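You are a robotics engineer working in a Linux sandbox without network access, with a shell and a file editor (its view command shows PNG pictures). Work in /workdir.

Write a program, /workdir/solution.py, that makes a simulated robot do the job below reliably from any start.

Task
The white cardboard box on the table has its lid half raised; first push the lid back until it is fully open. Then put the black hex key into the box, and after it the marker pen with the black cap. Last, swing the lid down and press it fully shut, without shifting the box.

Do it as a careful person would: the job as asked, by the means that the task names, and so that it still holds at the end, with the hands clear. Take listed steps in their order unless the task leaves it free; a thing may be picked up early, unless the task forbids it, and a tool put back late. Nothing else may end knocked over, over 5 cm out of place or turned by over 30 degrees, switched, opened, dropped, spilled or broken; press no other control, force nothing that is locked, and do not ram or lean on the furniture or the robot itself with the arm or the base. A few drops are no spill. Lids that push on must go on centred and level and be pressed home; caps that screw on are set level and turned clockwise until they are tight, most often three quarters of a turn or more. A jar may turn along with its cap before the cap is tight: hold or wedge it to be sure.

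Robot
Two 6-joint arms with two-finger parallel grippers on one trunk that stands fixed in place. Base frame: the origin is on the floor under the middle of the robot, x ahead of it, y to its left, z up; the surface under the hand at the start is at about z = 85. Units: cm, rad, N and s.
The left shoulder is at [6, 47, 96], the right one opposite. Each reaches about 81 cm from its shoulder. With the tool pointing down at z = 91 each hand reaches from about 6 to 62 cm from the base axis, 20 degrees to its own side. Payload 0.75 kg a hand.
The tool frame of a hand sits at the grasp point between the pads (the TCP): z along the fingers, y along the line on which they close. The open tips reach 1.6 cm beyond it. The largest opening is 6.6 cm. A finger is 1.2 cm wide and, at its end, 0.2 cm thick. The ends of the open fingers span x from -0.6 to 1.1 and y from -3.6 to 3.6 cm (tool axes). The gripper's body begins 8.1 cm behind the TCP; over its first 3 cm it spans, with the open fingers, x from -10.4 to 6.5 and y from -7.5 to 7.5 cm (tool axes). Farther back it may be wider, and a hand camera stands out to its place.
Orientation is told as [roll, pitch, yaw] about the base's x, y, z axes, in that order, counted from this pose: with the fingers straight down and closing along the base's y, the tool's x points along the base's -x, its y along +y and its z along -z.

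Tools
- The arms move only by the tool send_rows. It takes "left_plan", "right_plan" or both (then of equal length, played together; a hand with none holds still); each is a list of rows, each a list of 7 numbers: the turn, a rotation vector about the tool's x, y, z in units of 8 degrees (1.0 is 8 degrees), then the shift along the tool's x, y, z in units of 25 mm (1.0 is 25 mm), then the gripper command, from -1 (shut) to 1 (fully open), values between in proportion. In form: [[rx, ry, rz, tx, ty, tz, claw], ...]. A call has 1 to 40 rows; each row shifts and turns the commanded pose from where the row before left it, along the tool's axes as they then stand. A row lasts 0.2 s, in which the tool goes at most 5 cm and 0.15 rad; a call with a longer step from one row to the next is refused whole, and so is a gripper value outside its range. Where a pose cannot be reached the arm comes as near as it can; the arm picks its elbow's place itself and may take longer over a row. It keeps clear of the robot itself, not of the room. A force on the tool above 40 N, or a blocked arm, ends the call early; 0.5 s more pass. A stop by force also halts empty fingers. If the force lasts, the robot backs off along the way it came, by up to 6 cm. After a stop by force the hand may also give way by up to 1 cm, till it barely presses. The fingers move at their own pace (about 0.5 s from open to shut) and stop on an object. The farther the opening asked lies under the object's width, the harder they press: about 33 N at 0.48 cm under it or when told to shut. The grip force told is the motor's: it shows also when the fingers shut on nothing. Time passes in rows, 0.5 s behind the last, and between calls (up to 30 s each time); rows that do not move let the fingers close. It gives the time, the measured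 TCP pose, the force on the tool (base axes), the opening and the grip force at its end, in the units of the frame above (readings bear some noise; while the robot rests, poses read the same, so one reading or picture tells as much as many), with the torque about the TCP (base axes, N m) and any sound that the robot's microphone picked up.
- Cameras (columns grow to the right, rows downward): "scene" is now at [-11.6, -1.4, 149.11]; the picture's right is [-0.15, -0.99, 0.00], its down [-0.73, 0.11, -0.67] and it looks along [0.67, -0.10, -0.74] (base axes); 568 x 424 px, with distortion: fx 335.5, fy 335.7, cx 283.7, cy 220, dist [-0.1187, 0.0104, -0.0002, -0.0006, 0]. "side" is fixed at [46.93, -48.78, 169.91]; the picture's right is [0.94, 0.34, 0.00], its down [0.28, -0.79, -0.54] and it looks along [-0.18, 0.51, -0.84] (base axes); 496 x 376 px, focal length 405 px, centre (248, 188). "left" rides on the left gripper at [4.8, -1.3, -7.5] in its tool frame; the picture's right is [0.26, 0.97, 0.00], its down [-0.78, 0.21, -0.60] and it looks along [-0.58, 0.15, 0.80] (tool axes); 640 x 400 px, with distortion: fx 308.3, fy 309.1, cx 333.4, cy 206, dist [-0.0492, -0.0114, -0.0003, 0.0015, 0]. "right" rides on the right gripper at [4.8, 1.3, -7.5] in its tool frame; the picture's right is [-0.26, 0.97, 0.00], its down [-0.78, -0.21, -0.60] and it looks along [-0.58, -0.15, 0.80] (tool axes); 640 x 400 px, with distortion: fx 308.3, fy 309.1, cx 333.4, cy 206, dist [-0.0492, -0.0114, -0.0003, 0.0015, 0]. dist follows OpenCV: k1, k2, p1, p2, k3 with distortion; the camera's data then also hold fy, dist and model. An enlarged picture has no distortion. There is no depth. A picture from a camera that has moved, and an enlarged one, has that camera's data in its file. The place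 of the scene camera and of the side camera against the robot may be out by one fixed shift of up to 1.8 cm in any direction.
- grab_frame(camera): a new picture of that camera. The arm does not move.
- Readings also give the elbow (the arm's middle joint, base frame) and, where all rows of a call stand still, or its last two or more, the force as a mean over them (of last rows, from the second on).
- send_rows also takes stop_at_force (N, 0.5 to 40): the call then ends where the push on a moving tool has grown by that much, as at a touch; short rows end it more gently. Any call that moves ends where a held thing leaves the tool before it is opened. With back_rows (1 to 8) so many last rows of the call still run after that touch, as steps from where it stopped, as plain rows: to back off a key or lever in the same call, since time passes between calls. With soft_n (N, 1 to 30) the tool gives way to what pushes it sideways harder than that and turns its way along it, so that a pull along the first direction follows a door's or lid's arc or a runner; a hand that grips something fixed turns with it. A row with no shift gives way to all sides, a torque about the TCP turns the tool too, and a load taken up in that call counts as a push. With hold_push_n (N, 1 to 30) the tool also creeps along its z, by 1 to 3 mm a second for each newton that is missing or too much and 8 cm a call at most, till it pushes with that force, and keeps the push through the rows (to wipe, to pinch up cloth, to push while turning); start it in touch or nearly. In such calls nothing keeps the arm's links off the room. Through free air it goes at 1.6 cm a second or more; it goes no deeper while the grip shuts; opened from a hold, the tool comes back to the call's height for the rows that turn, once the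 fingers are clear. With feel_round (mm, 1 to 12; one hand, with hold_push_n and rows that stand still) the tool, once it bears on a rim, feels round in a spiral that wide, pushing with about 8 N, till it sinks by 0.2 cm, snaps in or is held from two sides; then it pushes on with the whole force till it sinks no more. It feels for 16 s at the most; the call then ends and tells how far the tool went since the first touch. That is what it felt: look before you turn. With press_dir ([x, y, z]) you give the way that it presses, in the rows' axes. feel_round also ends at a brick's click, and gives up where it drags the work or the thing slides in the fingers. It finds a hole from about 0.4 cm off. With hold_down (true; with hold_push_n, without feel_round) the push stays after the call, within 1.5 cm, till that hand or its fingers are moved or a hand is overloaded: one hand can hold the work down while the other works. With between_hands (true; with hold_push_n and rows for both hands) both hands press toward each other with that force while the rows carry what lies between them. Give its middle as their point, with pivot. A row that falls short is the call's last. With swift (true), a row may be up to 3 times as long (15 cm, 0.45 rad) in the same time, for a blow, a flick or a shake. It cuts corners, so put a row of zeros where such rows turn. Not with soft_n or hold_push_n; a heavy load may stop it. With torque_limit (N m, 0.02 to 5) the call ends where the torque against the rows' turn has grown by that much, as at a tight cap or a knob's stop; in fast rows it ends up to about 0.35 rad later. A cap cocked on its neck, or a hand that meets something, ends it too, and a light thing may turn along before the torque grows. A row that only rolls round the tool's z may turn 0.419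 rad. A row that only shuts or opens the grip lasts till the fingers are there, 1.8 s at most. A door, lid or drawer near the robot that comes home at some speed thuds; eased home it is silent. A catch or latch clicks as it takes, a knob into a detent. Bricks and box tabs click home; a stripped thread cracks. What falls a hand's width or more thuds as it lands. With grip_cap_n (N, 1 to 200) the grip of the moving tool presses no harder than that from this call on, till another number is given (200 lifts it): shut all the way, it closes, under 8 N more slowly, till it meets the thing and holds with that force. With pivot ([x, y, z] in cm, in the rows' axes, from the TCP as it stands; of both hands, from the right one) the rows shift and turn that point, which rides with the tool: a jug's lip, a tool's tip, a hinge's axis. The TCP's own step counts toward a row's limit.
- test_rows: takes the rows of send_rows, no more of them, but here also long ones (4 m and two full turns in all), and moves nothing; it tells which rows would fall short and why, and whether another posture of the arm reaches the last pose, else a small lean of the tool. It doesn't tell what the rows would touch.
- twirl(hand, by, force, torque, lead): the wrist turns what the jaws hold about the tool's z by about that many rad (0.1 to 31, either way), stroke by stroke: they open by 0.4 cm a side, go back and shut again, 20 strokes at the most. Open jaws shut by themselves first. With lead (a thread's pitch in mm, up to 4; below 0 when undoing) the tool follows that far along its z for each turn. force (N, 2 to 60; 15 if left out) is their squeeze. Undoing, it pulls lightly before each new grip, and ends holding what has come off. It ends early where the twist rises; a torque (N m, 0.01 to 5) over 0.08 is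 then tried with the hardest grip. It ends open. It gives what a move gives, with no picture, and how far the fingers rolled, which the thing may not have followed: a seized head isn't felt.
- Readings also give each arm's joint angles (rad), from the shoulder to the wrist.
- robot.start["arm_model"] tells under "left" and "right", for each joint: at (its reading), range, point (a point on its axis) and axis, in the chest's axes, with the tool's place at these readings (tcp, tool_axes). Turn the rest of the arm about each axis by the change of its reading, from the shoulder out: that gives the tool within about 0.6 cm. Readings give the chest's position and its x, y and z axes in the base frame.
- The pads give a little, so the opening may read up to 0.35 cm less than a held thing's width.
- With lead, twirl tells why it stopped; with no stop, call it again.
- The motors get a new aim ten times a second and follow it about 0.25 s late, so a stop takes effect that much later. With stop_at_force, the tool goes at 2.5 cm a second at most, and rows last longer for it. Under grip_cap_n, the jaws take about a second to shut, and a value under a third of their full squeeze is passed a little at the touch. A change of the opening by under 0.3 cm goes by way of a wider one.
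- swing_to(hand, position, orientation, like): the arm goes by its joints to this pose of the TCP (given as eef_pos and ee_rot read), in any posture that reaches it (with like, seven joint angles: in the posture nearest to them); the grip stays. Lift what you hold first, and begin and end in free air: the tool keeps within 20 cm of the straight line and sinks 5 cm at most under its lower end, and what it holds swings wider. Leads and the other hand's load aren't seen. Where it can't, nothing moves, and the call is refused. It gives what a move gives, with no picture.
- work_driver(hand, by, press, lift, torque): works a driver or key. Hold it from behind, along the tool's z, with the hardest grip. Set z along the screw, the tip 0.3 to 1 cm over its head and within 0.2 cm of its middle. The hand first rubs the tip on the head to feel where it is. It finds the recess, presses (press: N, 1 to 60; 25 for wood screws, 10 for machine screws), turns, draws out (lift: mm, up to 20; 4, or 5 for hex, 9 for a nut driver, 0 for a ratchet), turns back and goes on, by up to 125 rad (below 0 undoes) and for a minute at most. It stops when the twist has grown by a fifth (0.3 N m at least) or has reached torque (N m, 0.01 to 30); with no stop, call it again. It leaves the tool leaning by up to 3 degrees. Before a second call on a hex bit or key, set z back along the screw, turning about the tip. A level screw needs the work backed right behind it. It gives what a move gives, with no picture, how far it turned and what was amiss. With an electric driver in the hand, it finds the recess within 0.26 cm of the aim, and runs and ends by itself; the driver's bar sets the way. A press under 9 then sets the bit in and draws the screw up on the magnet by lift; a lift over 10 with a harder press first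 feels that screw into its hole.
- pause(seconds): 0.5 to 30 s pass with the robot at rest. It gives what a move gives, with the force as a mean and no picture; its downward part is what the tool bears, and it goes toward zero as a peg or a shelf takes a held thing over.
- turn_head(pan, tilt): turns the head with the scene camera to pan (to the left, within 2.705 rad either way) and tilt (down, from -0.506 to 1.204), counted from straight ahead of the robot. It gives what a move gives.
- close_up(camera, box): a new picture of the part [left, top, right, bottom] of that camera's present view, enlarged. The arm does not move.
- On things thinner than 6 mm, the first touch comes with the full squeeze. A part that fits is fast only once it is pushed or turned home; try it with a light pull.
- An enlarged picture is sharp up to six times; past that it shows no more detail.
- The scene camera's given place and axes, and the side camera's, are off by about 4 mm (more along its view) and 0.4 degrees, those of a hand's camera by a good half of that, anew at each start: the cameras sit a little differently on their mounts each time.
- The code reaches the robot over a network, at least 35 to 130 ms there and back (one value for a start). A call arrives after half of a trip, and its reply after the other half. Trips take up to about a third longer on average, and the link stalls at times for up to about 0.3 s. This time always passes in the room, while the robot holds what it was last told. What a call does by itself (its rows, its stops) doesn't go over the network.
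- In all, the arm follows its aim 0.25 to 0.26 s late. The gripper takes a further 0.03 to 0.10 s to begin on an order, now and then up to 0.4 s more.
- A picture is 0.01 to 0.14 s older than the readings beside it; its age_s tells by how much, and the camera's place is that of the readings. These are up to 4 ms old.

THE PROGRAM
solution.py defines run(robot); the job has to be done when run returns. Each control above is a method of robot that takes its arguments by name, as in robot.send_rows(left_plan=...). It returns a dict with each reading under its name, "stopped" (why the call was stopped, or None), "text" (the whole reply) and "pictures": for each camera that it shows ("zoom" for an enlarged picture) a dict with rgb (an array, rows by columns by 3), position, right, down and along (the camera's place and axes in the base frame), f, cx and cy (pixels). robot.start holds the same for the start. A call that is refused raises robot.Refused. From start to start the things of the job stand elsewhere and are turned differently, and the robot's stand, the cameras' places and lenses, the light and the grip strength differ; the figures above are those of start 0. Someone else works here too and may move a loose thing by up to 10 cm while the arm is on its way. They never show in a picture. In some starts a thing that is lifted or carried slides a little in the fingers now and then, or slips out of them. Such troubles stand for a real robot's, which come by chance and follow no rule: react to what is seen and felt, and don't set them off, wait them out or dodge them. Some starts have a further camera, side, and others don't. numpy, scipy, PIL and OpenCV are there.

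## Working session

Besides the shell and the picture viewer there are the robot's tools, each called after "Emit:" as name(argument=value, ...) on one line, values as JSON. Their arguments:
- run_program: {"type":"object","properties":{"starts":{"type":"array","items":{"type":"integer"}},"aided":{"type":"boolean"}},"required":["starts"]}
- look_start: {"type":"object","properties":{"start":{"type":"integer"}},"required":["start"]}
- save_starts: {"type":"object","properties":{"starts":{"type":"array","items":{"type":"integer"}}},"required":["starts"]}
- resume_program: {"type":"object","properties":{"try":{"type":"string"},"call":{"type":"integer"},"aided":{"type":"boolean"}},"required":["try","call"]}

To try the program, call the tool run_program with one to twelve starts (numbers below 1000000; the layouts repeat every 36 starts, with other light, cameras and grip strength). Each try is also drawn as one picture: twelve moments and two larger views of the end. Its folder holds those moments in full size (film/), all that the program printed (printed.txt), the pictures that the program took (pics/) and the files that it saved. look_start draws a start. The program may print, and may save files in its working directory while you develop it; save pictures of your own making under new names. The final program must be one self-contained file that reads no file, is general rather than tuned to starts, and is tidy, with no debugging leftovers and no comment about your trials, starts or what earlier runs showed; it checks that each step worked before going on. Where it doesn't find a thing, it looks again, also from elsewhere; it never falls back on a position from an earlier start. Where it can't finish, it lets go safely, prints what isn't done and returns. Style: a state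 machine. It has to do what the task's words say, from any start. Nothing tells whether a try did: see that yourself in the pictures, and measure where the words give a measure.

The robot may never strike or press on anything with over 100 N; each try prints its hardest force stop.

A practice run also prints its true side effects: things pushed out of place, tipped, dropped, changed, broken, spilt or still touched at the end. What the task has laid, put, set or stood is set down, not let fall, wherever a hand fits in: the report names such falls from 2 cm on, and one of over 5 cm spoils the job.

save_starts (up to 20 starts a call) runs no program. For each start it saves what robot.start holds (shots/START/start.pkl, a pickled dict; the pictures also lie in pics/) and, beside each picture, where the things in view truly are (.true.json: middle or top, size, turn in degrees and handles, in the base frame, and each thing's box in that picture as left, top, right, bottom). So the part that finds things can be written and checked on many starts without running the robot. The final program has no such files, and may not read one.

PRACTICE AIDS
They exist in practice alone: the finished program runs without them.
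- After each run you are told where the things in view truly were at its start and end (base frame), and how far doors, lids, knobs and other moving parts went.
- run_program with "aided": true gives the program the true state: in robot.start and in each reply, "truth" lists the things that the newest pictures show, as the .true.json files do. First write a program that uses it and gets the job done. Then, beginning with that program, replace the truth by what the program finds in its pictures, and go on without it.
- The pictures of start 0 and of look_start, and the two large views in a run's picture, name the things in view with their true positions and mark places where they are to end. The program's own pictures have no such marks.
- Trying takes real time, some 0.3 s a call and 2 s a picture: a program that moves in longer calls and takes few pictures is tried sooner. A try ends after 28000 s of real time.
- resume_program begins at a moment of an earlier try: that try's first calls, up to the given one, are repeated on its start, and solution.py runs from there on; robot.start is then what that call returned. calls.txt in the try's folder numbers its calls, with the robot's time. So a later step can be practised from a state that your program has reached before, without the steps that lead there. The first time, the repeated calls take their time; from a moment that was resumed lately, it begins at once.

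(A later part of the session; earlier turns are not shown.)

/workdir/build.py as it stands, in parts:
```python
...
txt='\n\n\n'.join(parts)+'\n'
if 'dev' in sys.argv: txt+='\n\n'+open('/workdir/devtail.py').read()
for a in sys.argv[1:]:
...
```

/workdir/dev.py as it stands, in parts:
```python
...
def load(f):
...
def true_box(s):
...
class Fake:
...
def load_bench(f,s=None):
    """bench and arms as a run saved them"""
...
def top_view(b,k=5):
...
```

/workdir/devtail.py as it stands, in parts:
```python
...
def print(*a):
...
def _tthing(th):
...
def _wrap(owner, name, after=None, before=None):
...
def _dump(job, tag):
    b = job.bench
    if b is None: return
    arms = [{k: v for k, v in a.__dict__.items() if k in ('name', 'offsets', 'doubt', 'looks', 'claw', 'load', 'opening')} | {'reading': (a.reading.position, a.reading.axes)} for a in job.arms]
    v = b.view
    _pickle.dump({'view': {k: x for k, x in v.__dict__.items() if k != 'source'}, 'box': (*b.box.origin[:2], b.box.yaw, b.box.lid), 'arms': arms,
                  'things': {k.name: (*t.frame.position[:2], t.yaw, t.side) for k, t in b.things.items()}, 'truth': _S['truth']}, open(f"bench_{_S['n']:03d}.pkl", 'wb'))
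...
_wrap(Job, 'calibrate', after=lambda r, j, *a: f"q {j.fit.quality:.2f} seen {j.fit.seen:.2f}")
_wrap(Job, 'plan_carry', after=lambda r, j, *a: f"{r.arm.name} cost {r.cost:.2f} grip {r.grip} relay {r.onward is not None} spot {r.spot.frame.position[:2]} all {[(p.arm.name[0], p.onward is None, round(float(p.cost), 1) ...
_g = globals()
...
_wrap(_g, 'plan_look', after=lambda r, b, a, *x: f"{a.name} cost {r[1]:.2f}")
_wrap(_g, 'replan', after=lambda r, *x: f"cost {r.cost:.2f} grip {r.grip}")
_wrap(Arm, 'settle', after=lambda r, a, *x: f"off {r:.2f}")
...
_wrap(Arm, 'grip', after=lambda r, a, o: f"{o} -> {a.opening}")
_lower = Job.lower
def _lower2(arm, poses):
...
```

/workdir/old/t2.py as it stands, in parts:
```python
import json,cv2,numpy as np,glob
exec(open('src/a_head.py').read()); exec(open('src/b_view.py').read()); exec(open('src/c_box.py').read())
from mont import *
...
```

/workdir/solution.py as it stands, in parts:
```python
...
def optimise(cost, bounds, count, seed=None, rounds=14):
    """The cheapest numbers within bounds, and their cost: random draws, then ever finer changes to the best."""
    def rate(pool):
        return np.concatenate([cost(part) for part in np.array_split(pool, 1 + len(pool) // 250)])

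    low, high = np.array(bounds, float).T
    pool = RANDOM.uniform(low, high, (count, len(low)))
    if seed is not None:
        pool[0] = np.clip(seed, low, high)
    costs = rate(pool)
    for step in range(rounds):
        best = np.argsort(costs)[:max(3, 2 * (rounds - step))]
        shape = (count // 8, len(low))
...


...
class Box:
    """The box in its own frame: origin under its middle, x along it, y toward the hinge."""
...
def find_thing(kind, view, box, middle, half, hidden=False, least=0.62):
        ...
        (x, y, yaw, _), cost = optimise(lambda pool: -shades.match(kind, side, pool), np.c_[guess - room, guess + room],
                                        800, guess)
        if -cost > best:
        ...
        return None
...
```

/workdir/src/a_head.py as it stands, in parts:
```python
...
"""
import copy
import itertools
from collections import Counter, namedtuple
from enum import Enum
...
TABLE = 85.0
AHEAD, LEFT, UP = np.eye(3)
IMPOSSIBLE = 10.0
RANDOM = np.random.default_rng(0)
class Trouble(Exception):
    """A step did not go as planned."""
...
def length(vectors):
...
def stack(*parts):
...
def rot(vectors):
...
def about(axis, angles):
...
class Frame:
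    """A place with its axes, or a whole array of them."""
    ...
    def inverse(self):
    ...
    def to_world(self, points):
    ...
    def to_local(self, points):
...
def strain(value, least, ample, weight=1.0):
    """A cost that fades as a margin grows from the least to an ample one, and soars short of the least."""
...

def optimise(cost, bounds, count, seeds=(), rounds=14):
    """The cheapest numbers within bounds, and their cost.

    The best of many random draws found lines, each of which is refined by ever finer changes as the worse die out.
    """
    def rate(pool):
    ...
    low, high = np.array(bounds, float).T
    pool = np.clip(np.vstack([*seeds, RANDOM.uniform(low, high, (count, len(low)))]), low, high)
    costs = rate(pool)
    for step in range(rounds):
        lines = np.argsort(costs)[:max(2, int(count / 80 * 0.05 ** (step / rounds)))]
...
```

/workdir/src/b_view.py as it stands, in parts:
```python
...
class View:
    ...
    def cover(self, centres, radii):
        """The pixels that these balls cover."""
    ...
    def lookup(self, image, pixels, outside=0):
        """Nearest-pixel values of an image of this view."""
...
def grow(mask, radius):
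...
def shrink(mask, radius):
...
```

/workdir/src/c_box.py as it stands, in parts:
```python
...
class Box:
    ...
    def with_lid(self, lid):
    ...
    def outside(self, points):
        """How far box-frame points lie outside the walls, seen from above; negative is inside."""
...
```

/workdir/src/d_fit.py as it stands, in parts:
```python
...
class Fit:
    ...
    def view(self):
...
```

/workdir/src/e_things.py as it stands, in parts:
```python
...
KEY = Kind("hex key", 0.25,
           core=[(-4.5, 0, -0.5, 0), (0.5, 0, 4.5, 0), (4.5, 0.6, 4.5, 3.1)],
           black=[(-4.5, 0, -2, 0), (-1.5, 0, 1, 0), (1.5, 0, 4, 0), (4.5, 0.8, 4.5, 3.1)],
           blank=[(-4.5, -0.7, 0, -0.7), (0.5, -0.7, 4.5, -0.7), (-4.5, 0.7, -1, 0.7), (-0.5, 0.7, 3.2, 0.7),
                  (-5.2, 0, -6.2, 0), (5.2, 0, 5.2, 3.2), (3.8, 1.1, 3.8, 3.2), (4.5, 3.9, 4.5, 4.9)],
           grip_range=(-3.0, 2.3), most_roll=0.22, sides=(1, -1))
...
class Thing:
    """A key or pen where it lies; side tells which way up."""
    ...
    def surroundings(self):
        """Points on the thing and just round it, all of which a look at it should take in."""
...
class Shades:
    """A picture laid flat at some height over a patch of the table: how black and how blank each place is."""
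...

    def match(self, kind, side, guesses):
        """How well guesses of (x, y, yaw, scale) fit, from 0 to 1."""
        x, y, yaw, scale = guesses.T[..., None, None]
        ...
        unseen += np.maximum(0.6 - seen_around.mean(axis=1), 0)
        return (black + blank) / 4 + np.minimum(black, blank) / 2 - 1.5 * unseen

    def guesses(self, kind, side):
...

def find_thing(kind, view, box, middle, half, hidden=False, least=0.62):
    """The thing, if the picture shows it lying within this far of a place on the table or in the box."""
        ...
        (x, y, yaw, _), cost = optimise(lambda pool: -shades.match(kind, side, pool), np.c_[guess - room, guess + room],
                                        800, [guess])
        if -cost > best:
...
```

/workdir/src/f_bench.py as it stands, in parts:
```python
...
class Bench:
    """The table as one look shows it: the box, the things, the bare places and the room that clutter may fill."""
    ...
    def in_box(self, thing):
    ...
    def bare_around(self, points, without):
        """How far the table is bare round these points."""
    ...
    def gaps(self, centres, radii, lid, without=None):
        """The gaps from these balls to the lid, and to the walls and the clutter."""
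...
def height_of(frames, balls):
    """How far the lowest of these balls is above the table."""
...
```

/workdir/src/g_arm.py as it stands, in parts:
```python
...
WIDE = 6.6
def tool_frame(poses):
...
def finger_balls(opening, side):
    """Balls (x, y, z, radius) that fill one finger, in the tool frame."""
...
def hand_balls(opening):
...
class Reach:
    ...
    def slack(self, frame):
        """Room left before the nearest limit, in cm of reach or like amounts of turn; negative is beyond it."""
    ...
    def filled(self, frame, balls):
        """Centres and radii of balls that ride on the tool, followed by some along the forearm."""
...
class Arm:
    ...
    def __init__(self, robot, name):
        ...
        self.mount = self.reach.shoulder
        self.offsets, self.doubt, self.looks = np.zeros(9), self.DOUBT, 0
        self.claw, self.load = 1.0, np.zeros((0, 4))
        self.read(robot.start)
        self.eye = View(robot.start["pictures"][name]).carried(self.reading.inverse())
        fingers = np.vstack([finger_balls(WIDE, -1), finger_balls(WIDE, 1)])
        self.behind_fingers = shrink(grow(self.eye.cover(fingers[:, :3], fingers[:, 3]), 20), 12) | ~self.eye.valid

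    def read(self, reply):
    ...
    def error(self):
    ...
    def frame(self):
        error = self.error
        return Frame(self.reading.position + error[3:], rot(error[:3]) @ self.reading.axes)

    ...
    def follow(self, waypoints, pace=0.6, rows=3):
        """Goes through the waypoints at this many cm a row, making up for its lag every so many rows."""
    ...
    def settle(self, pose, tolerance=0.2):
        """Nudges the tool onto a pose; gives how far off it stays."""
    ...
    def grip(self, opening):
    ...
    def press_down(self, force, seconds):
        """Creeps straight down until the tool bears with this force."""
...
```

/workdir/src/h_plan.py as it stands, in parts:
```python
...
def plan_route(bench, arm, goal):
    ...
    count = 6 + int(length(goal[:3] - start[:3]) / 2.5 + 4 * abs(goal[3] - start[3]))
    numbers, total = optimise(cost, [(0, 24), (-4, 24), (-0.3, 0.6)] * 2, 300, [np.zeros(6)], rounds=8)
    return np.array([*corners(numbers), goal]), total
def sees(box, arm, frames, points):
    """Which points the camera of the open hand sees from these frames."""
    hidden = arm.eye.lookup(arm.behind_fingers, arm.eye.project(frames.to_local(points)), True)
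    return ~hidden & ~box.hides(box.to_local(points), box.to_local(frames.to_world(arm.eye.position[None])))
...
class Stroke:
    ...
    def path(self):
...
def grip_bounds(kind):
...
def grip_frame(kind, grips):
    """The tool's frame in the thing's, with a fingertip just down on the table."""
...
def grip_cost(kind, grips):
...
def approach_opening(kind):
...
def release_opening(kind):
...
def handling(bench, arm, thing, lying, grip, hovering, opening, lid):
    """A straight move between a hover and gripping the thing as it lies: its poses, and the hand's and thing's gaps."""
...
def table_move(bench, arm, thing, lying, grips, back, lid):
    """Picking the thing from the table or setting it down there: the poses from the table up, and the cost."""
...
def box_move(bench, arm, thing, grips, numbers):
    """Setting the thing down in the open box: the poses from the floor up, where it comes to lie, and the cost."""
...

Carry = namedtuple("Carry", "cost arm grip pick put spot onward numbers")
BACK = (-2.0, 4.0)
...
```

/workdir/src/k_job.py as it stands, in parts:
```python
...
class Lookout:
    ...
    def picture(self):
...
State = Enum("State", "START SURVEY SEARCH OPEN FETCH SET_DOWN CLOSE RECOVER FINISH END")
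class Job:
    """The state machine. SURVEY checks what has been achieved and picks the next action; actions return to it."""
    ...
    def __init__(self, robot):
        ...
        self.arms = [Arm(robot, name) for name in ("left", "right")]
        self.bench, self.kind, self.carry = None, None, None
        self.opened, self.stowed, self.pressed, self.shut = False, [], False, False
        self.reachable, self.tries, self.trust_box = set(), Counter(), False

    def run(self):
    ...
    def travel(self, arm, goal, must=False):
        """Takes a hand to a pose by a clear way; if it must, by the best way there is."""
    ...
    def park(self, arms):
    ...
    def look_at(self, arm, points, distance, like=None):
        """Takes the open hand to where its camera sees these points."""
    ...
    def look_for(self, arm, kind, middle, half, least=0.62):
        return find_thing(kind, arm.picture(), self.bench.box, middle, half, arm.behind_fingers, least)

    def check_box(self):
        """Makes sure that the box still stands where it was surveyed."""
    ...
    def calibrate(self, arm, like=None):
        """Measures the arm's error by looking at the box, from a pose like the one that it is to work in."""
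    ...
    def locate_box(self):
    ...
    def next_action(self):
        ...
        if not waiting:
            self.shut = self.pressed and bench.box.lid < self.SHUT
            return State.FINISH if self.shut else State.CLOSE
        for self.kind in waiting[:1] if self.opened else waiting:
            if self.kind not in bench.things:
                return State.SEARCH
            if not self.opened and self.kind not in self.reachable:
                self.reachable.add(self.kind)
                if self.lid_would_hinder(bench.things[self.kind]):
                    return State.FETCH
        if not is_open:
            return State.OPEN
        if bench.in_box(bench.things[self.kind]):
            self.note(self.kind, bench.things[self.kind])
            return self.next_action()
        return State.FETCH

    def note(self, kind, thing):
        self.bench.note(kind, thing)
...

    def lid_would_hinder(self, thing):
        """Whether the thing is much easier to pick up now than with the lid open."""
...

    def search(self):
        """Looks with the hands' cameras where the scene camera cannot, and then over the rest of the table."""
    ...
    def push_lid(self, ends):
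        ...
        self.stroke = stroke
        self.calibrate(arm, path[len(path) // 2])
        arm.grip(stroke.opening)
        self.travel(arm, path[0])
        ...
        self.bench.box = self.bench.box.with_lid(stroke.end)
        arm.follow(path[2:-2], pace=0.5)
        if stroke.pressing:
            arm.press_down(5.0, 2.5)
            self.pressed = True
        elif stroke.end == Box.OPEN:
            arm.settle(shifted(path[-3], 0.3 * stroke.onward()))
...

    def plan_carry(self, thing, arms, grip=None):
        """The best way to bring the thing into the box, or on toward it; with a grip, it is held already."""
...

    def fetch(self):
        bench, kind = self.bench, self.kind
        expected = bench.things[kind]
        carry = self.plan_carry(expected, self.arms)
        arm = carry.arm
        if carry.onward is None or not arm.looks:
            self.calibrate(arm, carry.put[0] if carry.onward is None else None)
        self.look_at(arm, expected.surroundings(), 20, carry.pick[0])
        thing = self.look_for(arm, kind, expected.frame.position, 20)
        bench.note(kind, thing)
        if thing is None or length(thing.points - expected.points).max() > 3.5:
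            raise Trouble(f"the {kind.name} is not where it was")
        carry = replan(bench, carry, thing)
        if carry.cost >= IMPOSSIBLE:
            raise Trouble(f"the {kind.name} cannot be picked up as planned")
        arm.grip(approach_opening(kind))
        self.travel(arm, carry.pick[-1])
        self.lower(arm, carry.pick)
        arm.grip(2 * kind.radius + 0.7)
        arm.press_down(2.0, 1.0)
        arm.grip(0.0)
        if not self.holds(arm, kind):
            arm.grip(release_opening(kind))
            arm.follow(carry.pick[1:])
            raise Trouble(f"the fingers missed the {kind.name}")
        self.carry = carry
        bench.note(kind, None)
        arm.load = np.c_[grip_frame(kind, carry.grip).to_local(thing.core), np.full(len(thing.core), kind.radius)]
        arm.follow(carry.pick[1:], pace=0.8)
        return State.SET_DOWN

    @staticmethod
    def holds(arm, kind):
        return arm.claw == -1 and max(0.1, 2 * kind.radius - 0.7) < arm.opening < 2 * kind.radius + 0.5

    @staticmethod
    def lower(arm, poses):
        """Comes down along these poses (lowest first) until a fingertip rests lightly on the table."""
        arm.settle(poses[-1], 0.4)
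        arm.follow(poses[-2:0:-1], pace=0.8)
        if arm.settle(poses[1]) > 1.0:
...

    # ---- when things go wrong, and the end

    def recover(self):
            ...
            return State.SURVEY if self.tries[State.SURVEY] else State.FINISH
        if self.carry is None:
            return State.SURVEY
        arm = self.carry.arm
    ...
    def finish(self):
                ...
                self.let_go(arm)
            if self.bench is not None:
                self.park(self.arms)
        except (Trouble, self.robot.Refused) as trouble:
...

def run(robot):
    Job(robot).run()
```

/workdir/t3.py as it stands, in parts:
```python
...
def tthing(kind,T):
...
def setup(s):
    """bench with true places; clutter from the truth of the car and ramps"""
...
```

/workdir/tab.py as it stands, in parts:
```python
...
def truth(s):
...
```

```bash
cd /workdir && python - <<'E'
p='src/a_head.py'; s=open(p).read()
s=s.replace("def optimise(cost, bounds, count, seeds=(), rounds=14):","def optimise(cost, bounds, count, seed=(), rounds=14):")
s=s.replace('''    The best of many random draws found lines, each of which is refined by ever finer changes as the worse die out.
''','''    Many numbers are drawn at random, some of them beginning with the seed. The best ones each start a line that is
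    refined by ever finer changes, while the worse lines die out.
''')
s=s.replace('''    pool = np.clip(np.vstack([*seeds, RANDOM.uniform(low, high, (count, len(low)))]), low, high)
    costs = rate(pool)
''','''    pool = RANDOM.uniform(low, high, (count, len(low)))
    pool[:1 if len(seed) == len(low) else count // 8, :len(seed)] = seed
    pool = np.clip(pool, low, high)
    costs = rate(pool)
''')
open(p,'w').write(s)
p='src/e_things.py'; s=open(p).read()
s=s.replace("800, [guess])","800, guess)")
s=s.replace('''    def match(self, kind, side, guesses):
        """How well guesses of (x, y, yaw, scale) fit, from 0 to 1."""''','''    def match(self, kind, side, guesses, whole=True):
        """How well guesses of (x, y, yaw, scale) fit, from 0 to 1; if whole, most of the thing has to be in sight."""''')
s=s.replace("- 1.5 * unseen\n","- 1.5 * unseen * whole\n")
s=s.replace('''def find_thing(''','''def still_lies(thing, view, box, hidden):
    """Whether as much as the picture shows of the place agrees with the thing lying there."""
    shades = Shades(view, hidden, box, TABLE + thing.kind.radius, thing.frame.position, 12)
    guess, room = np.array([*thing.frame.position[:2], thing.yaw, 1]), np.array([1.0, 1.0, 0.06, 0.1])
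    thing.score = -optimise(lambda pool: -shades.match(thing.kind, thing.side, pool, whole=False),
                     np.c_[guess - room, guess + room], 800)[1]
    return thing.score > 0.6


def find_thing(''')
open(p,'w').write(s)

p='src/h_plan.py'; s=open(p).read()
s=s.replace("300, [np.zeros(6)], rounds=8)","300, np.zeros(6), rounds=8)")
s=s.replace("arm.eye.lookup(arm.behind_fingers,","arm.eye.lookup(arm.behind_fingers(WIDE),")
i=s.index('Carry = namedtuple')
s=s[:i]+'''Carry = namedtuple("Carry", "cost legs grip pick put spot numbers")
BACK = (-2.0, 4.0)


def plan_carry(bench, thing, legs, held=None, seed=()):
    """The first of the carries that take the thing into the box, or with held, its end with the grip that is had.

    Each leg is an arm and the lid's angle at the time. The last leg ends in the box; any before it end on the table,
    where the next leg's arm can pick the thing up. The numbers begin with this grip and end with that arm's.
    """
    kind, (arm, lid) = thing.kind, legs[0]

    def into_box(grips, numbers):
        put, resting, cost = box_move(bench, arm, thing, grips, numbers)
        return put, resting, cost, 0.0

    def onto_table(grips, numbers):
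        (x, y, yaw, back), onward = numbers.T[:4], numbers[:, 4:]
        lying = Frame(stack(x, y, TABLE + kind.radius), about(UP, yaw))
        put, cost = table_move(bench, arm, thing, lying, grips, back, lid)
        _, onward_cost = table_move(bench, legs[1][0], thing, lying, onward[:, :4], onward[:, 4], legs[1][1])
        points = lying.to_world(thing.core)
        bare = np.minimum(bench.bare_around(points, kind), bench.box.outside(bench.box.to_local(points)) - 1.0)
        cost = cost + strain(bare.min(axis=1) - kind.radius, 0.3, 3.5, 0.7)
        return put, lying, cost, onward_cost + 1.5 * grip_cost(kind, onward)

    def rate(numbers):
        grips = numbers[:, :4]
        pick, pick_cost = table_move(bench, arm, thing, thing.frame, grips, numbers[:, 4], lid)
        put, lying, cost, later = (onto_table if legs[1:] else into_box)(grips, numbers[:, 5:])
        return cost + (held is None) * (pick_cost + grip_cost(kind, grips)), later, pick, put, lying

    bounds = (grip_bounds(kind) if held is None else list(zip(held, held))) + [BACK]
    if legs[1:]:
        bounds += [(bench.front + 1, 62), (-35, 35), (-4.0, 4.0), BACK, *grip_bounds(kind), BACK]
    else:
        bounds += [(-4.5, 4.5), (-2.5, 2.5), (-np.pi / 2, 1.5 * np.pi), (-0.3, 0.3), (-0.5, 0.5), (0.5, 3.5),
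                   (8.0, 13.0), (-2.0, 7.0), (-0.1, 0.4)]
    numbers, _ = optimise(lambda pool: sum(rate(pool)[:2]), bounds, 3200, seed, rounds=20)
    cost, _, pick, put, lying = rate(numbers[None])
    spot = Thing(kind, *lying.position[0, :2], np.arctan2(*lying.axes[0, 1::-1, 0]), thing.side)
    return Carry(cost[0], legs, numbers[:4], pick[0], put[0], spot, numbers)


def plan_chain(bench, thing, legs, held=None, seed=(), budget=2 * IMPOSSIBLE):
    """The first carry, with the cost of all the legs; planning stops where the budget is spent."""
    carry = plan_carry(bench, thing, legs, held, seed)
    if carry.cost >= IMPOSSIBLE:
        return carry._replace(cost=np.inf)
    if len(legs) == 1 or carry.cost >= budget:
        return carry
    onward = plan_chain(bench, carry.spot, legs[1:], seed=carry.numbers[-5:], budget=budget - carry.cost)
    return carry._replace(cost=carry.cost + onward.cost)


def best_chain(bench, thing, arms, lid, detour, held=None, seed=()):
    """The best way into the box, or None. With the lid not yet open, it begins with a move on the table.

    Every stop on the table adds the detour to the cost.
    """
    takers = sorted((arm for arm in arms if length(bench.box.origin - arm.mount) < 76),
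                    key=lambda arm: length(bench.box.origin - arm.mount))
    pickers = sorted((arm for arm in arms if (arm.load.size if held is not None else
                                              length(thing.frame.position - arm.mount) < 78)),
                     key=lambda arm: length(thing.frame.position - arm.mount))
    chains = [[(arm, lid)] for arm in pickers if arm in takers and lid == Box.OPEN]
    chains += [[(arm, lid), (taker, Box.OPEN)] for taker in takers for arm in pickers]
    chains += [[(arm, lid), (taker, lid), (taker, Box.OPEN)] for taker in takers[:1] for arm in pickers
               if arm is not taker and lid != Box.OPEN]
    best, least = None, np.inf
    for legs in chains:
        extra = detour * (len(legs) - 1)
        if least > extra + 0.7 * len(legs) + 0.5:
            carry = plan_chain(bench, thing, legs, held, seed, least - extra)
            if carry.cost + extra < least:
                least = carry.cost + extra
                best = carry._replace(cost=least)
    return best
'''
open(p,'w').write(s)

p='src/g_arm.py'; s=open(p).read()
s=s.replace('''        self.offsets, self.doubt, self.looks = np.zeros(9), self.DOUBT, 0
''','''        self.offsets, self.doubt, self.looks, self.droop = np.zeros(9), self.DOUBT, 0, 0.4
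''')
s=s.replace('''        fingers = np.vstack([finger_balls(WIDE, -1), finger_balls(WIDE, 1)])
        self.behind_fingers = shrink(grow(self.eye.cover(fingers[:, :3], fingers[:, 3]), 20), 12) | ~self.eye.valid
''','''
    @functools.cache
    def behind_fingers(self, opening):
        """The part of the camera's picture that shows nothing but the fingers."""
        fingers = np.vstack([finger_balls(opening, -1), finger_balls(opening, 1)])
        masks = [self.eye.cover(finger[:, :3], finger[:, 3]) for finger in np.split(fingers, 2)]
        return np.any([shrink(grow(mask, 20), 12) for mask in masks], axis=0) | ~self.eye.valid
''')
s=s.replace("return Frame(self.reading.position + error[3:], rot(error[:3]) @ self.reading.axes)","return Frame(self.reading.position + error[3:] - self.droop * UP, rot(error[:3]) @ self.reading.axes)")
s+='''
    def touch_table(self, seconds):
        """Rests a fingertip lightly on the table, and learns how much lower the fingers are than the camera told."""
        self.press_down(2.0, seconds)
        height = height_of(self.frame, hand_balls(self.opening))
        if abs(self.droop + height - 0.4) > 1.0:
            raise Trouble(f"the {self.name} hand does not rest on the table")
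        self.droop += height
'''
open(p,'w').write(s)
p='src/a_head.py'; s=open(p).read()
s=s.replace("import copy\n","import copy\nimport functools\n"); open(p,'w').write(s)

p='src/k_job.py'; s=open(p).read()
s=s.replace("middle, half, arm.behind_fingers, least)","middle, half, arm.behind_fingers(WIDE), least)")
s=s.replace("self.bench, self.kind, self.carry = None, None, None","self.bench, self.kind, self.carry, self.holder = None, None, None, None")
s=s.replace("self.reachable, self.tries, self.trust_box = set(), Counter(), False","self.ready, self.hints, self.tries, self.trust_box = set(), {}, Counter(), False")
a=s.index("        for self.kind in waiting[:1] if self.opened"); b=s.index("    def note(self")
s=s[:a]+'''        for self.kind in waiting[:1] if self.opened else waiting:
            if self.kind not in bench.things:
                return State.SEARCH
            if not self.opened and self.kind not in self.ready and self.must_move_first():
                return State.FETCH
        if not is_open:
            return State.OPEN
        if bench.in_box(bench.things[self.kind]):
            self.note(self.kind, bench.things[self.kind])
            return self.next_action()
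        self.carry = self.plan(Box.OPEN)
        return State.FETCH

'''+s[b:]
a=s.index("    def lid_would_hinder("); b=s.index("    def search(self")
s=s[:a]+'''    def plan(self, lid, held=None):
        """The best way to bring the present thing into the box; the more it has been moved, the more direct."""
        kind = self.kind
        thing = self.bench.things[kind] if held is None else self.carry.spot
        return best_chain(self.bench, thing, self.arms, lid, 0.3 + 0.3 * self.tries[kind] ** 2, held,
                          self.hints.get(kind, ()))

    def must_move_first(self):
        """Whether the open lid would be so much in the way of the present thing that it is better moved now."""
        later = self.plan(Box.OPEN)
        cost = np.inf if later is None else later.cost
        self.carry = self.plan(self.bench.box.lid) if cost > 3.2 else None
        if self.carry is not None and self.carry.cost < cost - 0.3:
            return True
        self.ready.add(self.kind)
        return False

'''+s[b:]
a=s.index("    def plan_carry(self"); b=s.index("    # ---- when things go wrong")
s=s[:a]+'''    def fetch(self):
        bench, kind, carry = self.bench, self.kind, self.carry
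        if carry is None:
            raise Trouble(f"no way found to carry the {kind.name}")
        arm, expected = carry.legs[0][0], bench.things[kind]
        if len(carry.legs) == 1 or not arm.looks:
            self.calibrate(arm, carry.put[0] if len(carry.legs) == 1 else None)
        self.look_at(arm, expected.surroundings(), 20, carry.pick[0])
        thing = self.look_for(arm, kind, expected.frame.position, 20)
        bench.note(kind, thing)
        if thing is None or length(thing.points - expected.points).max() > 3.5:
            raise Trouble(f"the {kind.name} is not where it was")
        self.carry = carry = plan_carry(bench, thing, carry.legs, seed=carry.numbers)
        if carry.cost >= IMPOSSIBLE:
            raise Trouble(f"the {kind.name} cannot be picked up as planned")
        arm.grip(approach_opening(kind))
        self.travel(arm, carry.pick[-1])
        arm.settle(carry.pick[-1], 0.4)
        if not still_lies(thing, arm.picture(), bench.box, arm.behind_fingers(approach_opening(kind))):
            raise Trouble(f"the {kind.name} is no longer under the hand")
        self.lower(arm, carry.pick)
        arm.grip(release_opening(kind))
        arm.press_down(2.0, 1.0)
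        arm.grip(0.0)
        if not self.holds(arm):
            arm.grip(release_opening(kind))
            arm.follow(carry.pick[1:])
            raise Trouble(f"the fingers missed the {kind.name}")
        self.holder = arm
        bench.note(kind, None)
        arm.load = np.c_[grip_frame(kind, carry.grip).to_local(thing.core), np.full(len(thing.core), kind.radius)]
        arm.follow(carry.pick[1:], pace=0.8)
        return State.SET_DOWN

    def holds(self, arm):
        return arm.claw == -1 and max(0.1, 2 * self.kind.radius - 0.7) < arm.opening < 2 * self.kind.radius + 0.5

    @staticmethod
    def lower(arm, poses):
        """Comes down along these poses (lowest first) until a fingertip rests lightly on the table."""
        arm.follow(poses[-2:0:-1], pace=0.8)
        if arm.settle(poses[1]) > 1.0:
            raise Trouble(f"the {arm.name} hand does not get down to the table")
        arm.follow((poses[0] + 0.5 * (poses[1] - poses[0]))[None])
        arm.touch_table(2.0)

    def set_down(self):
        arm, kind, carry = self.holder, self.kind, self.carry
        poses, into_box = carry.put, len(carry.legs) == 1
        self.travel(arm, poses[-1])
        self.check_box()
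        if not self.holds(arm):
            raise Trouble(f"the {kind.name} is no longer in the hand")
        arm.settle(poses[-1], 0.3)
        if into_box:
            arm.follow(poses[-2:0:-1])
            arm.follow(poses[:1])
            if arm.settle(poses[0], 0.4) > 1.0:
                raise Trouble(f"the {arm.name} hand does not get down into the box")
        else:
            self.lower(arm, poses)
            self.tries[kind] += 1
            self.hints[kind] = carry.numbers[-5:]
        self.let_go()
        arm.follow(poses[1:])
        self.trust_box = False
        self.bench.note(kind, carry.spot)
        if into_box:
            self.look_at(arm, carry.spot.surroundings(), 24, poses[0])
            self.note(kind, self.look_for(arm, kind, self.bench.box.origin, 14, least=0.55))
        return State.SURVEY

    def let_go(self):
        arm, self.holder = self.holder, None
        arm.load = arm.load[:0]
        arm.grip(release_opening(self.kind))

'''+s[b:]
a=s.index("        if self.carry is None:\n            return State.SURVEY"); b=s.index("            if self.bench is not None:\n                self.park")
s=s[:a]+'''        if self.holder is not None and not self.holds(self.holder):
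            self.let_go()
        if self.holder is None:
            return State.SURVEY
        self.park([self.holder])
        box = self.locate_box()
        self.bench = Bench(self.lookout.view, box, self.bench.things)
        carry = self.plan(Box.OPEN if box.lid > self.FULLY_OPEN else box.lid, self.carry.grip)
        if carry is None:
            raise Trouble(f"no place found for the {self.kind.name}")
        self.carry = carry._replace(pick=self.carry.pick)
        return State.SET_DOWN

    def finish(self):
        """Lays down what is held, clears the hands and tells how far the job has got."""
        try:
            if self.holder is not None:
                self.travel(self.holder, self.carry.pick[-1], must=True)
                self.lower(self.holder, self.carry.pick)
                self.let_go()
'''+s[b:]
s=s.replace('''        arm.follow(path[2:-2], pace=0.5)
        if stroke.pressing:
            arm.press_down(5.0, 2.5)
            self.pressed = True
''','''        arm.follow(path[2:-2 - stroke.pressing], pace=0.5)
        if stroke.pressing:
            self.presses += 1
            arm.press_down(3.0 * self.presses, 2.5)
''').replace("self.opened, self.stowed, self.pressed, self.shut = False, [], False, False","self.opened, self.stowed, self.presses, self.shut = False, [], 0, False").replace("self.shut = self.pressed and","self.shut = self.presses > 0 and")
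s=s.replace('''        self.calibrate(arm, path[len(path) // 2])
''','''        if not (stroke.pressing and arm.looks):
            self.calibrate(arm, path[len(path) // 2])
''')
open(p,'w').write(s)

p='devtail.py'; s=open(p).read()
import re
a=s.index("_wrap(Job, 'plan_carry'"); b=s.index("\n",a)
s=s[:a]+'''def _legs(legs): return ''.join(a.name[0] + ('' if l == Box.OPEN else "'") for a, l in legs)
_wrap(Job, 'plan', after=lambda r, j, lid, *a: f"{j.kind.name} lid {np.degrees(lid):.0f} " + ('None' if r is None else f"{_legs(r.legs)} cost {r.cost:.2f} grip {r.grip} spot {r.spot.frame.position[:2]}"))'''+s[b:]
s=s.replace('''_wrap(_g, 'replan', after=lambda r, *x: f"cost {r.cost:.2f} grip {r.grip}")''','''_wrap(_g, 'plan_carry', after=lambda r, *x, **k: f"{_legs(r.legs)} cost {r.cost:.2f} grip {r.grip}")
_wrap(_g, 'still_lies', after=lambda r, t, *x: f"{r} {_tthing(t)}")
_wrap(Arm, 'touch_table', after=lambda r, a, *x: f"{a.name} droop {a.droop:.2f} raw {a.reading.position[2]:.2f}")''')
a=s.index("_lower = Job.lower"); b=s.index("def run(robot)")
s=s[:a]+s[b:]
s=s.replace("'looks', 'claw'","'looks', 'droop', 'claw'")
open(p,'w').write(s)
E
sed -i 's/plan_route|plan_look|settle|  grip |press_down \\\[.\*\\\]\$/plan_route|plan_look|settle|  grip |press_down|plan_carry/' lg.sh; cat lg.sh
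cat > t5.py <<'E'
from dev import *
from t3 import setup,tthing
def get(s):
    f=sorted(glob.glob(f'runs/013_start{s}/bench_*.pkl')+glob.glob(f'runs/01[12]_start{s}/bench_*.pkl'))
    if not f: return setup(s)
    b,arms=load_bench(f[0])
    if KEY not in b.things:
        k=tthing(KEY,truth(s)); o=b.box.origin-true_box(s).origin
        b=Bench(b.view,b.box,{**b.things,KEY:Thing(KEY,*(k.frame.position+o)[:2],k.yaw,1)})
    return b,arms
def legs(c): return ''.join(a.name[0] + ('' if l == Box.OPEN else "'") for a, l in c.legs)
def why(b,c,th):
    g=c.grip; kind=th.kind; arm,lid=c.legs[0]
    fr=tool_frame(c.put); pk=tool_frame(c.pick)
    gp=b.room(*arm.reach.filled(pk,hand_balls(approach_opening(kind))),lid,kind).min()
    out=f'{kind.name[0]}:{legs(c)} c{c.cost:.1f} g'+','.join(f'{x:.1f}' for x in c.grip[:3])+f' gap{gp:.1f}'
    if len(c.legs)==1:
        fall=(tool_frame(c.put[0])@grip_frame(kind,g).inverse()).to_world(th.core)[:,2].mean()-85-Box.FLOOR-kind.radius
        gap=b.room(*arm.reach.filled(fr,hand_balls(release_opening(kind))),Box.OPEN,kind).min()
        out+=f' FALL{fall:.1f} gap{gap:.1f} r{arm.reach.slack(fr).min():.1f}'
    else: out+=f'->{c.spot.frame.position[0]:.0f},{c.spot.frame.position[1]:.0f}'
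    return out+' | '
if __name__=='__main__':
  for s in map(int,sys.argv[1:]):
    b,arms=get(s); d=np.radians; t0=time.time()
    r=Fake(s); j=Job(r); j.arms=arms; j.bench=b; line=f'{s}: '
    for k in range(12):
        if len(j.stowed)==2: break
        st=j.next_action()
        if st is State.OPEN: b.box=b.box.with_lid(Box.OPEN); line+='OPEN | '; continue
        c=j.carry; kind=j.kind
        if c is None: line+='FAIL | '; j.stowed.append(kind); b.note(kind,None); continue
        line+=why(b,c,b.things[kind]); b.note(kind,c.spot)
        if len(c.legs)==1: j.stowed.append(kind); b.note(kind,None)
        else: j.tries[kind]+=1; j.hints[kind]=c.numbers[-5:]
    print(line+f'{time.time()-t0:.0f}s',flush=True)
E
time ./par.sh t5.py 2 3 4 5 6 7 8 11 12 20 25 29 34 0
```

```text
#!/bin/bash
# short log of a run
f=$(ls -d runs/$1 | head -1); grep -v -E "plan_route|plan_look|settle|  grip |press_down|plan_carry" $f/log.txt | cut -c1-${2:-200}
0: OPEN | h:r c1.5 g-0.3,0.2,0.0 gap2.1 FALL1.4 gap1.1 r2.0 | m:r c1.9 g-1.7,-0.3,0.1 gap5.8 FALL1.4 gap0.9 r1.9 | 16s
2: OPEN | h:rl c2.1 g1.0,0.6,-0.0 gap2.3->42,-2 | h:l c0.9 g0.0,-0.3,0.1 gap1.7 FALL0.8 gap1.5 r6.3 | m:rl c2.0 g0.5,0.3,0.2 gap1.5->43,-1 | m:l c0.9 g-0.8,-0.1,0.2 gap2.0 FALL0.7 gap1.3 r5.4 | 26s
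3: OPEN | h:rl c2.5 g1.8,-0.0,0.0 gap4.5->35,-16 | h:l c1.7 g-2.8,-0.5,-0.0 gap1.4 FALL1.0 gap1.4 r6.3 | m:rl c2.2 g-0.3,0.1,-0.0 gap5.8->33,-12 | m:l c1.7 g-0.5,-0.3,0.4 gap1.5 FALL0.9 gap1.5 r8.4 | 65s
4: OPEN | h:rl c1.5 g-0.1,0.1,-0.0 gap4.6->38,-7 | h:l c1.0 g-0.6,-0.4,0.1 gap2.0 FALL0.9 gap1.4 r3.9 | m:rl c1.7 g-1.4,0.0,-0.0 gap5.1->38,-6 | m:l c1.1 g0.3,0.3,-0.1 gap2.2 FALL0.9 gap1.2 r3.7 | 37s
5: OPEN | h:rl c1.7 g-0.0,-0.1,0.1 gap4.2->43,-7 | h:l c1.1 g-1.2,-0.4,0.0 gap2.7 FALL1.1 gap1.6 r7.2 | m:rl c1.6 g-0.0,0.1,0.0 gap3.7->42,-5 | m:l c1.1 g-0.3,-0.3,0.2 gap3.3 FALL0.8 gap1.3 r6.2 | 26s
6: OPEN | FAIL | m:r c1.7 g-2.7,-0.4,0.1 gap2.8 FALL1.1 gap1.2 r2.3 | 47s
7: h:r'l c3.3 g-1.3,-0.2,0.0 gap9.1->40,-17 | m:r'l c4.5 g0.4,-0.2,-0.2 gap12.9->41,-10 | OPEN | h:l c2.5 g-1.7,-0.7,0.0 gap1.0 FALL1.4 gap1.7 r6.5 | m:l c3.5 g-2.5,0.5,-0.4 gap0.7 FALL1.3 gap1.2 r9.3 | 132s
8: h:r'l c3.8 g-2.1,-0.3,-0.2 gap0.7->38,-14 | OPEN | h:l c1.8 g-2.9,-0.5,0.0 gap2.0 FALL1.2 gap1.3 r2.3 | m:rl c2.7 g-0.7,0.1,0.0 gap4.5->38,-11 | m:l c2.2 g0.1,-0.5,0.1 gap1.9 FALL1.3 gap1.0 r1.9 | 79s
11: h:r'l'l c3.2 g0.6,0.1,-0.0 gap1.0->42,-3 | h:l'l c2.4 g-0.0,-0.4,0.0 gap1.9->45,21 | OPEN | h:l c0.9 g-1.0,-0.3,0.0 gap2.1 FALL0.9 gap1.3 r3.9 | m:rl c2.8 g-0.3,-0.0,-0.1 gap3.7->42,-12 | m:l c2.4 g-0.2,0.5,-0.4 gap1.7 FALL1.2 gap1.2 r3.5 | 88s
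12: OPEN | h:rl c4.0 g-2.0,-0.2,0.1 gap1.7->45,-15 | h:l c2.7 g-2.7,-0.6,0.1 gap1.2 FALL1.3 gap1.3 r2.7 | m:rl c4.7 g-2.7,-0.2,0.0 gap2.5->46,-11 | m:l c3.5 g0.7,0.6,-0.3 gap1.3 FALL1.7 gap1.1 r2.7 | 136s
20: h:r'l c2.4 g1.6,0.2,0.1 gap2.5->41,-10 | OPEN | h:l c1.5 g-2.7,-0.5,-0.0 gap1.9 FALL0.9 gap1.5 r3.7 | m:r c2.8 g0.5,0.4,0.2 gap2.5 FALL1.7 gap0.9 r1.5 | 47s
25: OPEN | h:rl c1.2 g1.3,0.3,0.0 gap3.3->40,2 | h:l c0.6 g0.2,-0.1,0.0 gap2.5 FALL0.7 gap1.3 r4.6 | m:rl c1.3 g-1.1,-0.2,0.0 gap1.8->40,-0 | m:l c0.6 g0.8,0.1,-0.1 gap2.9 FALL0.8 gap1.3 r5.1 | 32s
29: OPEN | h:rl c1.8 g0.9,-0.1,0.0 gap3.5->42,-9 | h:l c1.3 g0.3,-0.5,0.0 gap1.5 FALL1.1 gap1.5 r7.5 | m:rl c2.0 g-0.7,-0.0,0.1 gap11.7->41,-8 | m:l c1.4 g0.2,-0.4,0.2 gap1.9 FALL1.0 gap1.2 r9.9 | 30s
34: OPEN | h:rl c1.9 g1.3,0.1,0.0 gap2.8->37,-11 | h:l c1.4 g-0.4,-0.4,0.0 gap1.6 FALL1.1 gap1.4 r3.7 | m:rl c2.2 g0.1,-0.2,-0.0 gap5.6->37,-9 | m:l c1.6 g0.6,0.3,-0.2 gap1.7 FALL1.0 gap1.1 r2.4 | 57s
real	6m54.794s
user	13m30.364s
sys	0m0.546s
```

```bash
cd /workdir && cat > t6.py <<'E'
from t5 import *
b,arms=get(6); th=b.things[KEY]; print(th.points[[0,11,17]],b.box.origin)
for arm in arms:
  for lid in (b.box.lid,Box.OPEN):
    f=lambda n: table_move(b,arm,th,th.frame,n[:,:4],n[:,4],lid)[1]+grip_cost(KEY,n)
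    n,c=optimise(f,grip_bounds(KEY)+[BACK],3000)
    poses,frames,_,hg,tg=handling(b,arm,th,th.frame,grip_frame(KEY,n[None,:4]),(4.5,n[None,4]),2.5,lid)
    l,r=b.gaps(*arm.reach.filled(frames,hand_balls(2.5)),lid,KEY)
    print(arm.name,round(lid,1),n,c,'gap lid',l.min(-1),'rest',r.min(-1),r[0].argmin(-1),'slack',arm.reach.slack(frames),tg,poses[0,0])
t=top_view(b,8)[150:560,300:1000]; cv2.imwrite('v/a.png',np.vstack([t,cv2.resize(b.view.rgb[150:300,150:400,::-1],(700,420))]))
E
python t6.py
```

```text
[[60.96 -4.39 85.25]
 [52.23 -2.21 85.25]
 [51.48 -5.22 85.25]] [42.62  7.3  85.  ]
left 1.3 [2.17 0.65 0.02 0.4  4.  ] 49.16286919989681 gap lid [[-1.41 -1.38 -1.41 -1.41 -1.03]] rest [[-0.86 -0.92 -0.68 -1.02 -0.82]] [ 89  86  34 112 113] slack [[0.81 1.67 2.49 3.29 4.06]] [[1.49 2.08 2.15 1.3  0.54]] [53.33 -2.46 86.49 -3.38  0.63 -0.17]
left 2.6 [1.96 0.65 0.13 0.62 3.51] 37.1132915477581 gap lid [[-0.95 -0.96 -0.7  -0.6  -0.69]] rest [[-0.95 -0.93 -0.59 -0.61 -0.65]] [100 102  42  79  70] slack [[1.49 2.22 2.92 3.6  4.24]] [[1.49 2.08 2.36 1.62 0.88]] [53.87 -2.42 86.77 -0.2   0.6  -0.26]
right 1.3 [ 1.55  0.35 -0.22  0.62  1.97] 22.766056900465152 gap lid [[-0.35 -0.25 -0.21 -0.18 -0.13]] rest [[-0.35 -0.08  0.74  1.8   2.12]] [107 107 107 107  70] slack [[0.5  0.8  1.07 1.32 1.55]] [[1.49 0.66 1.25 1.25 0.66]] [54.65 -3.18 86.82 -0.28  0.39  0.12]
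right 2.6 [ 1.25  0.43 -0.22  0.66  1.31] 32.445614765005494 gap lid [[-0.75 -0.75 -0.4  -0.27 -0.54]] rest [[-0.75 -0.21  0.35  1.27  2.22]] [108 108 107 107  76] slack [[1.16 1.3  1.42 1.52 1.6 ]] [[1.49 0.66 1.25 1.25 1.25]] [54.79 -3.21 86.82 -0.29  0.47  0.1 ]
```

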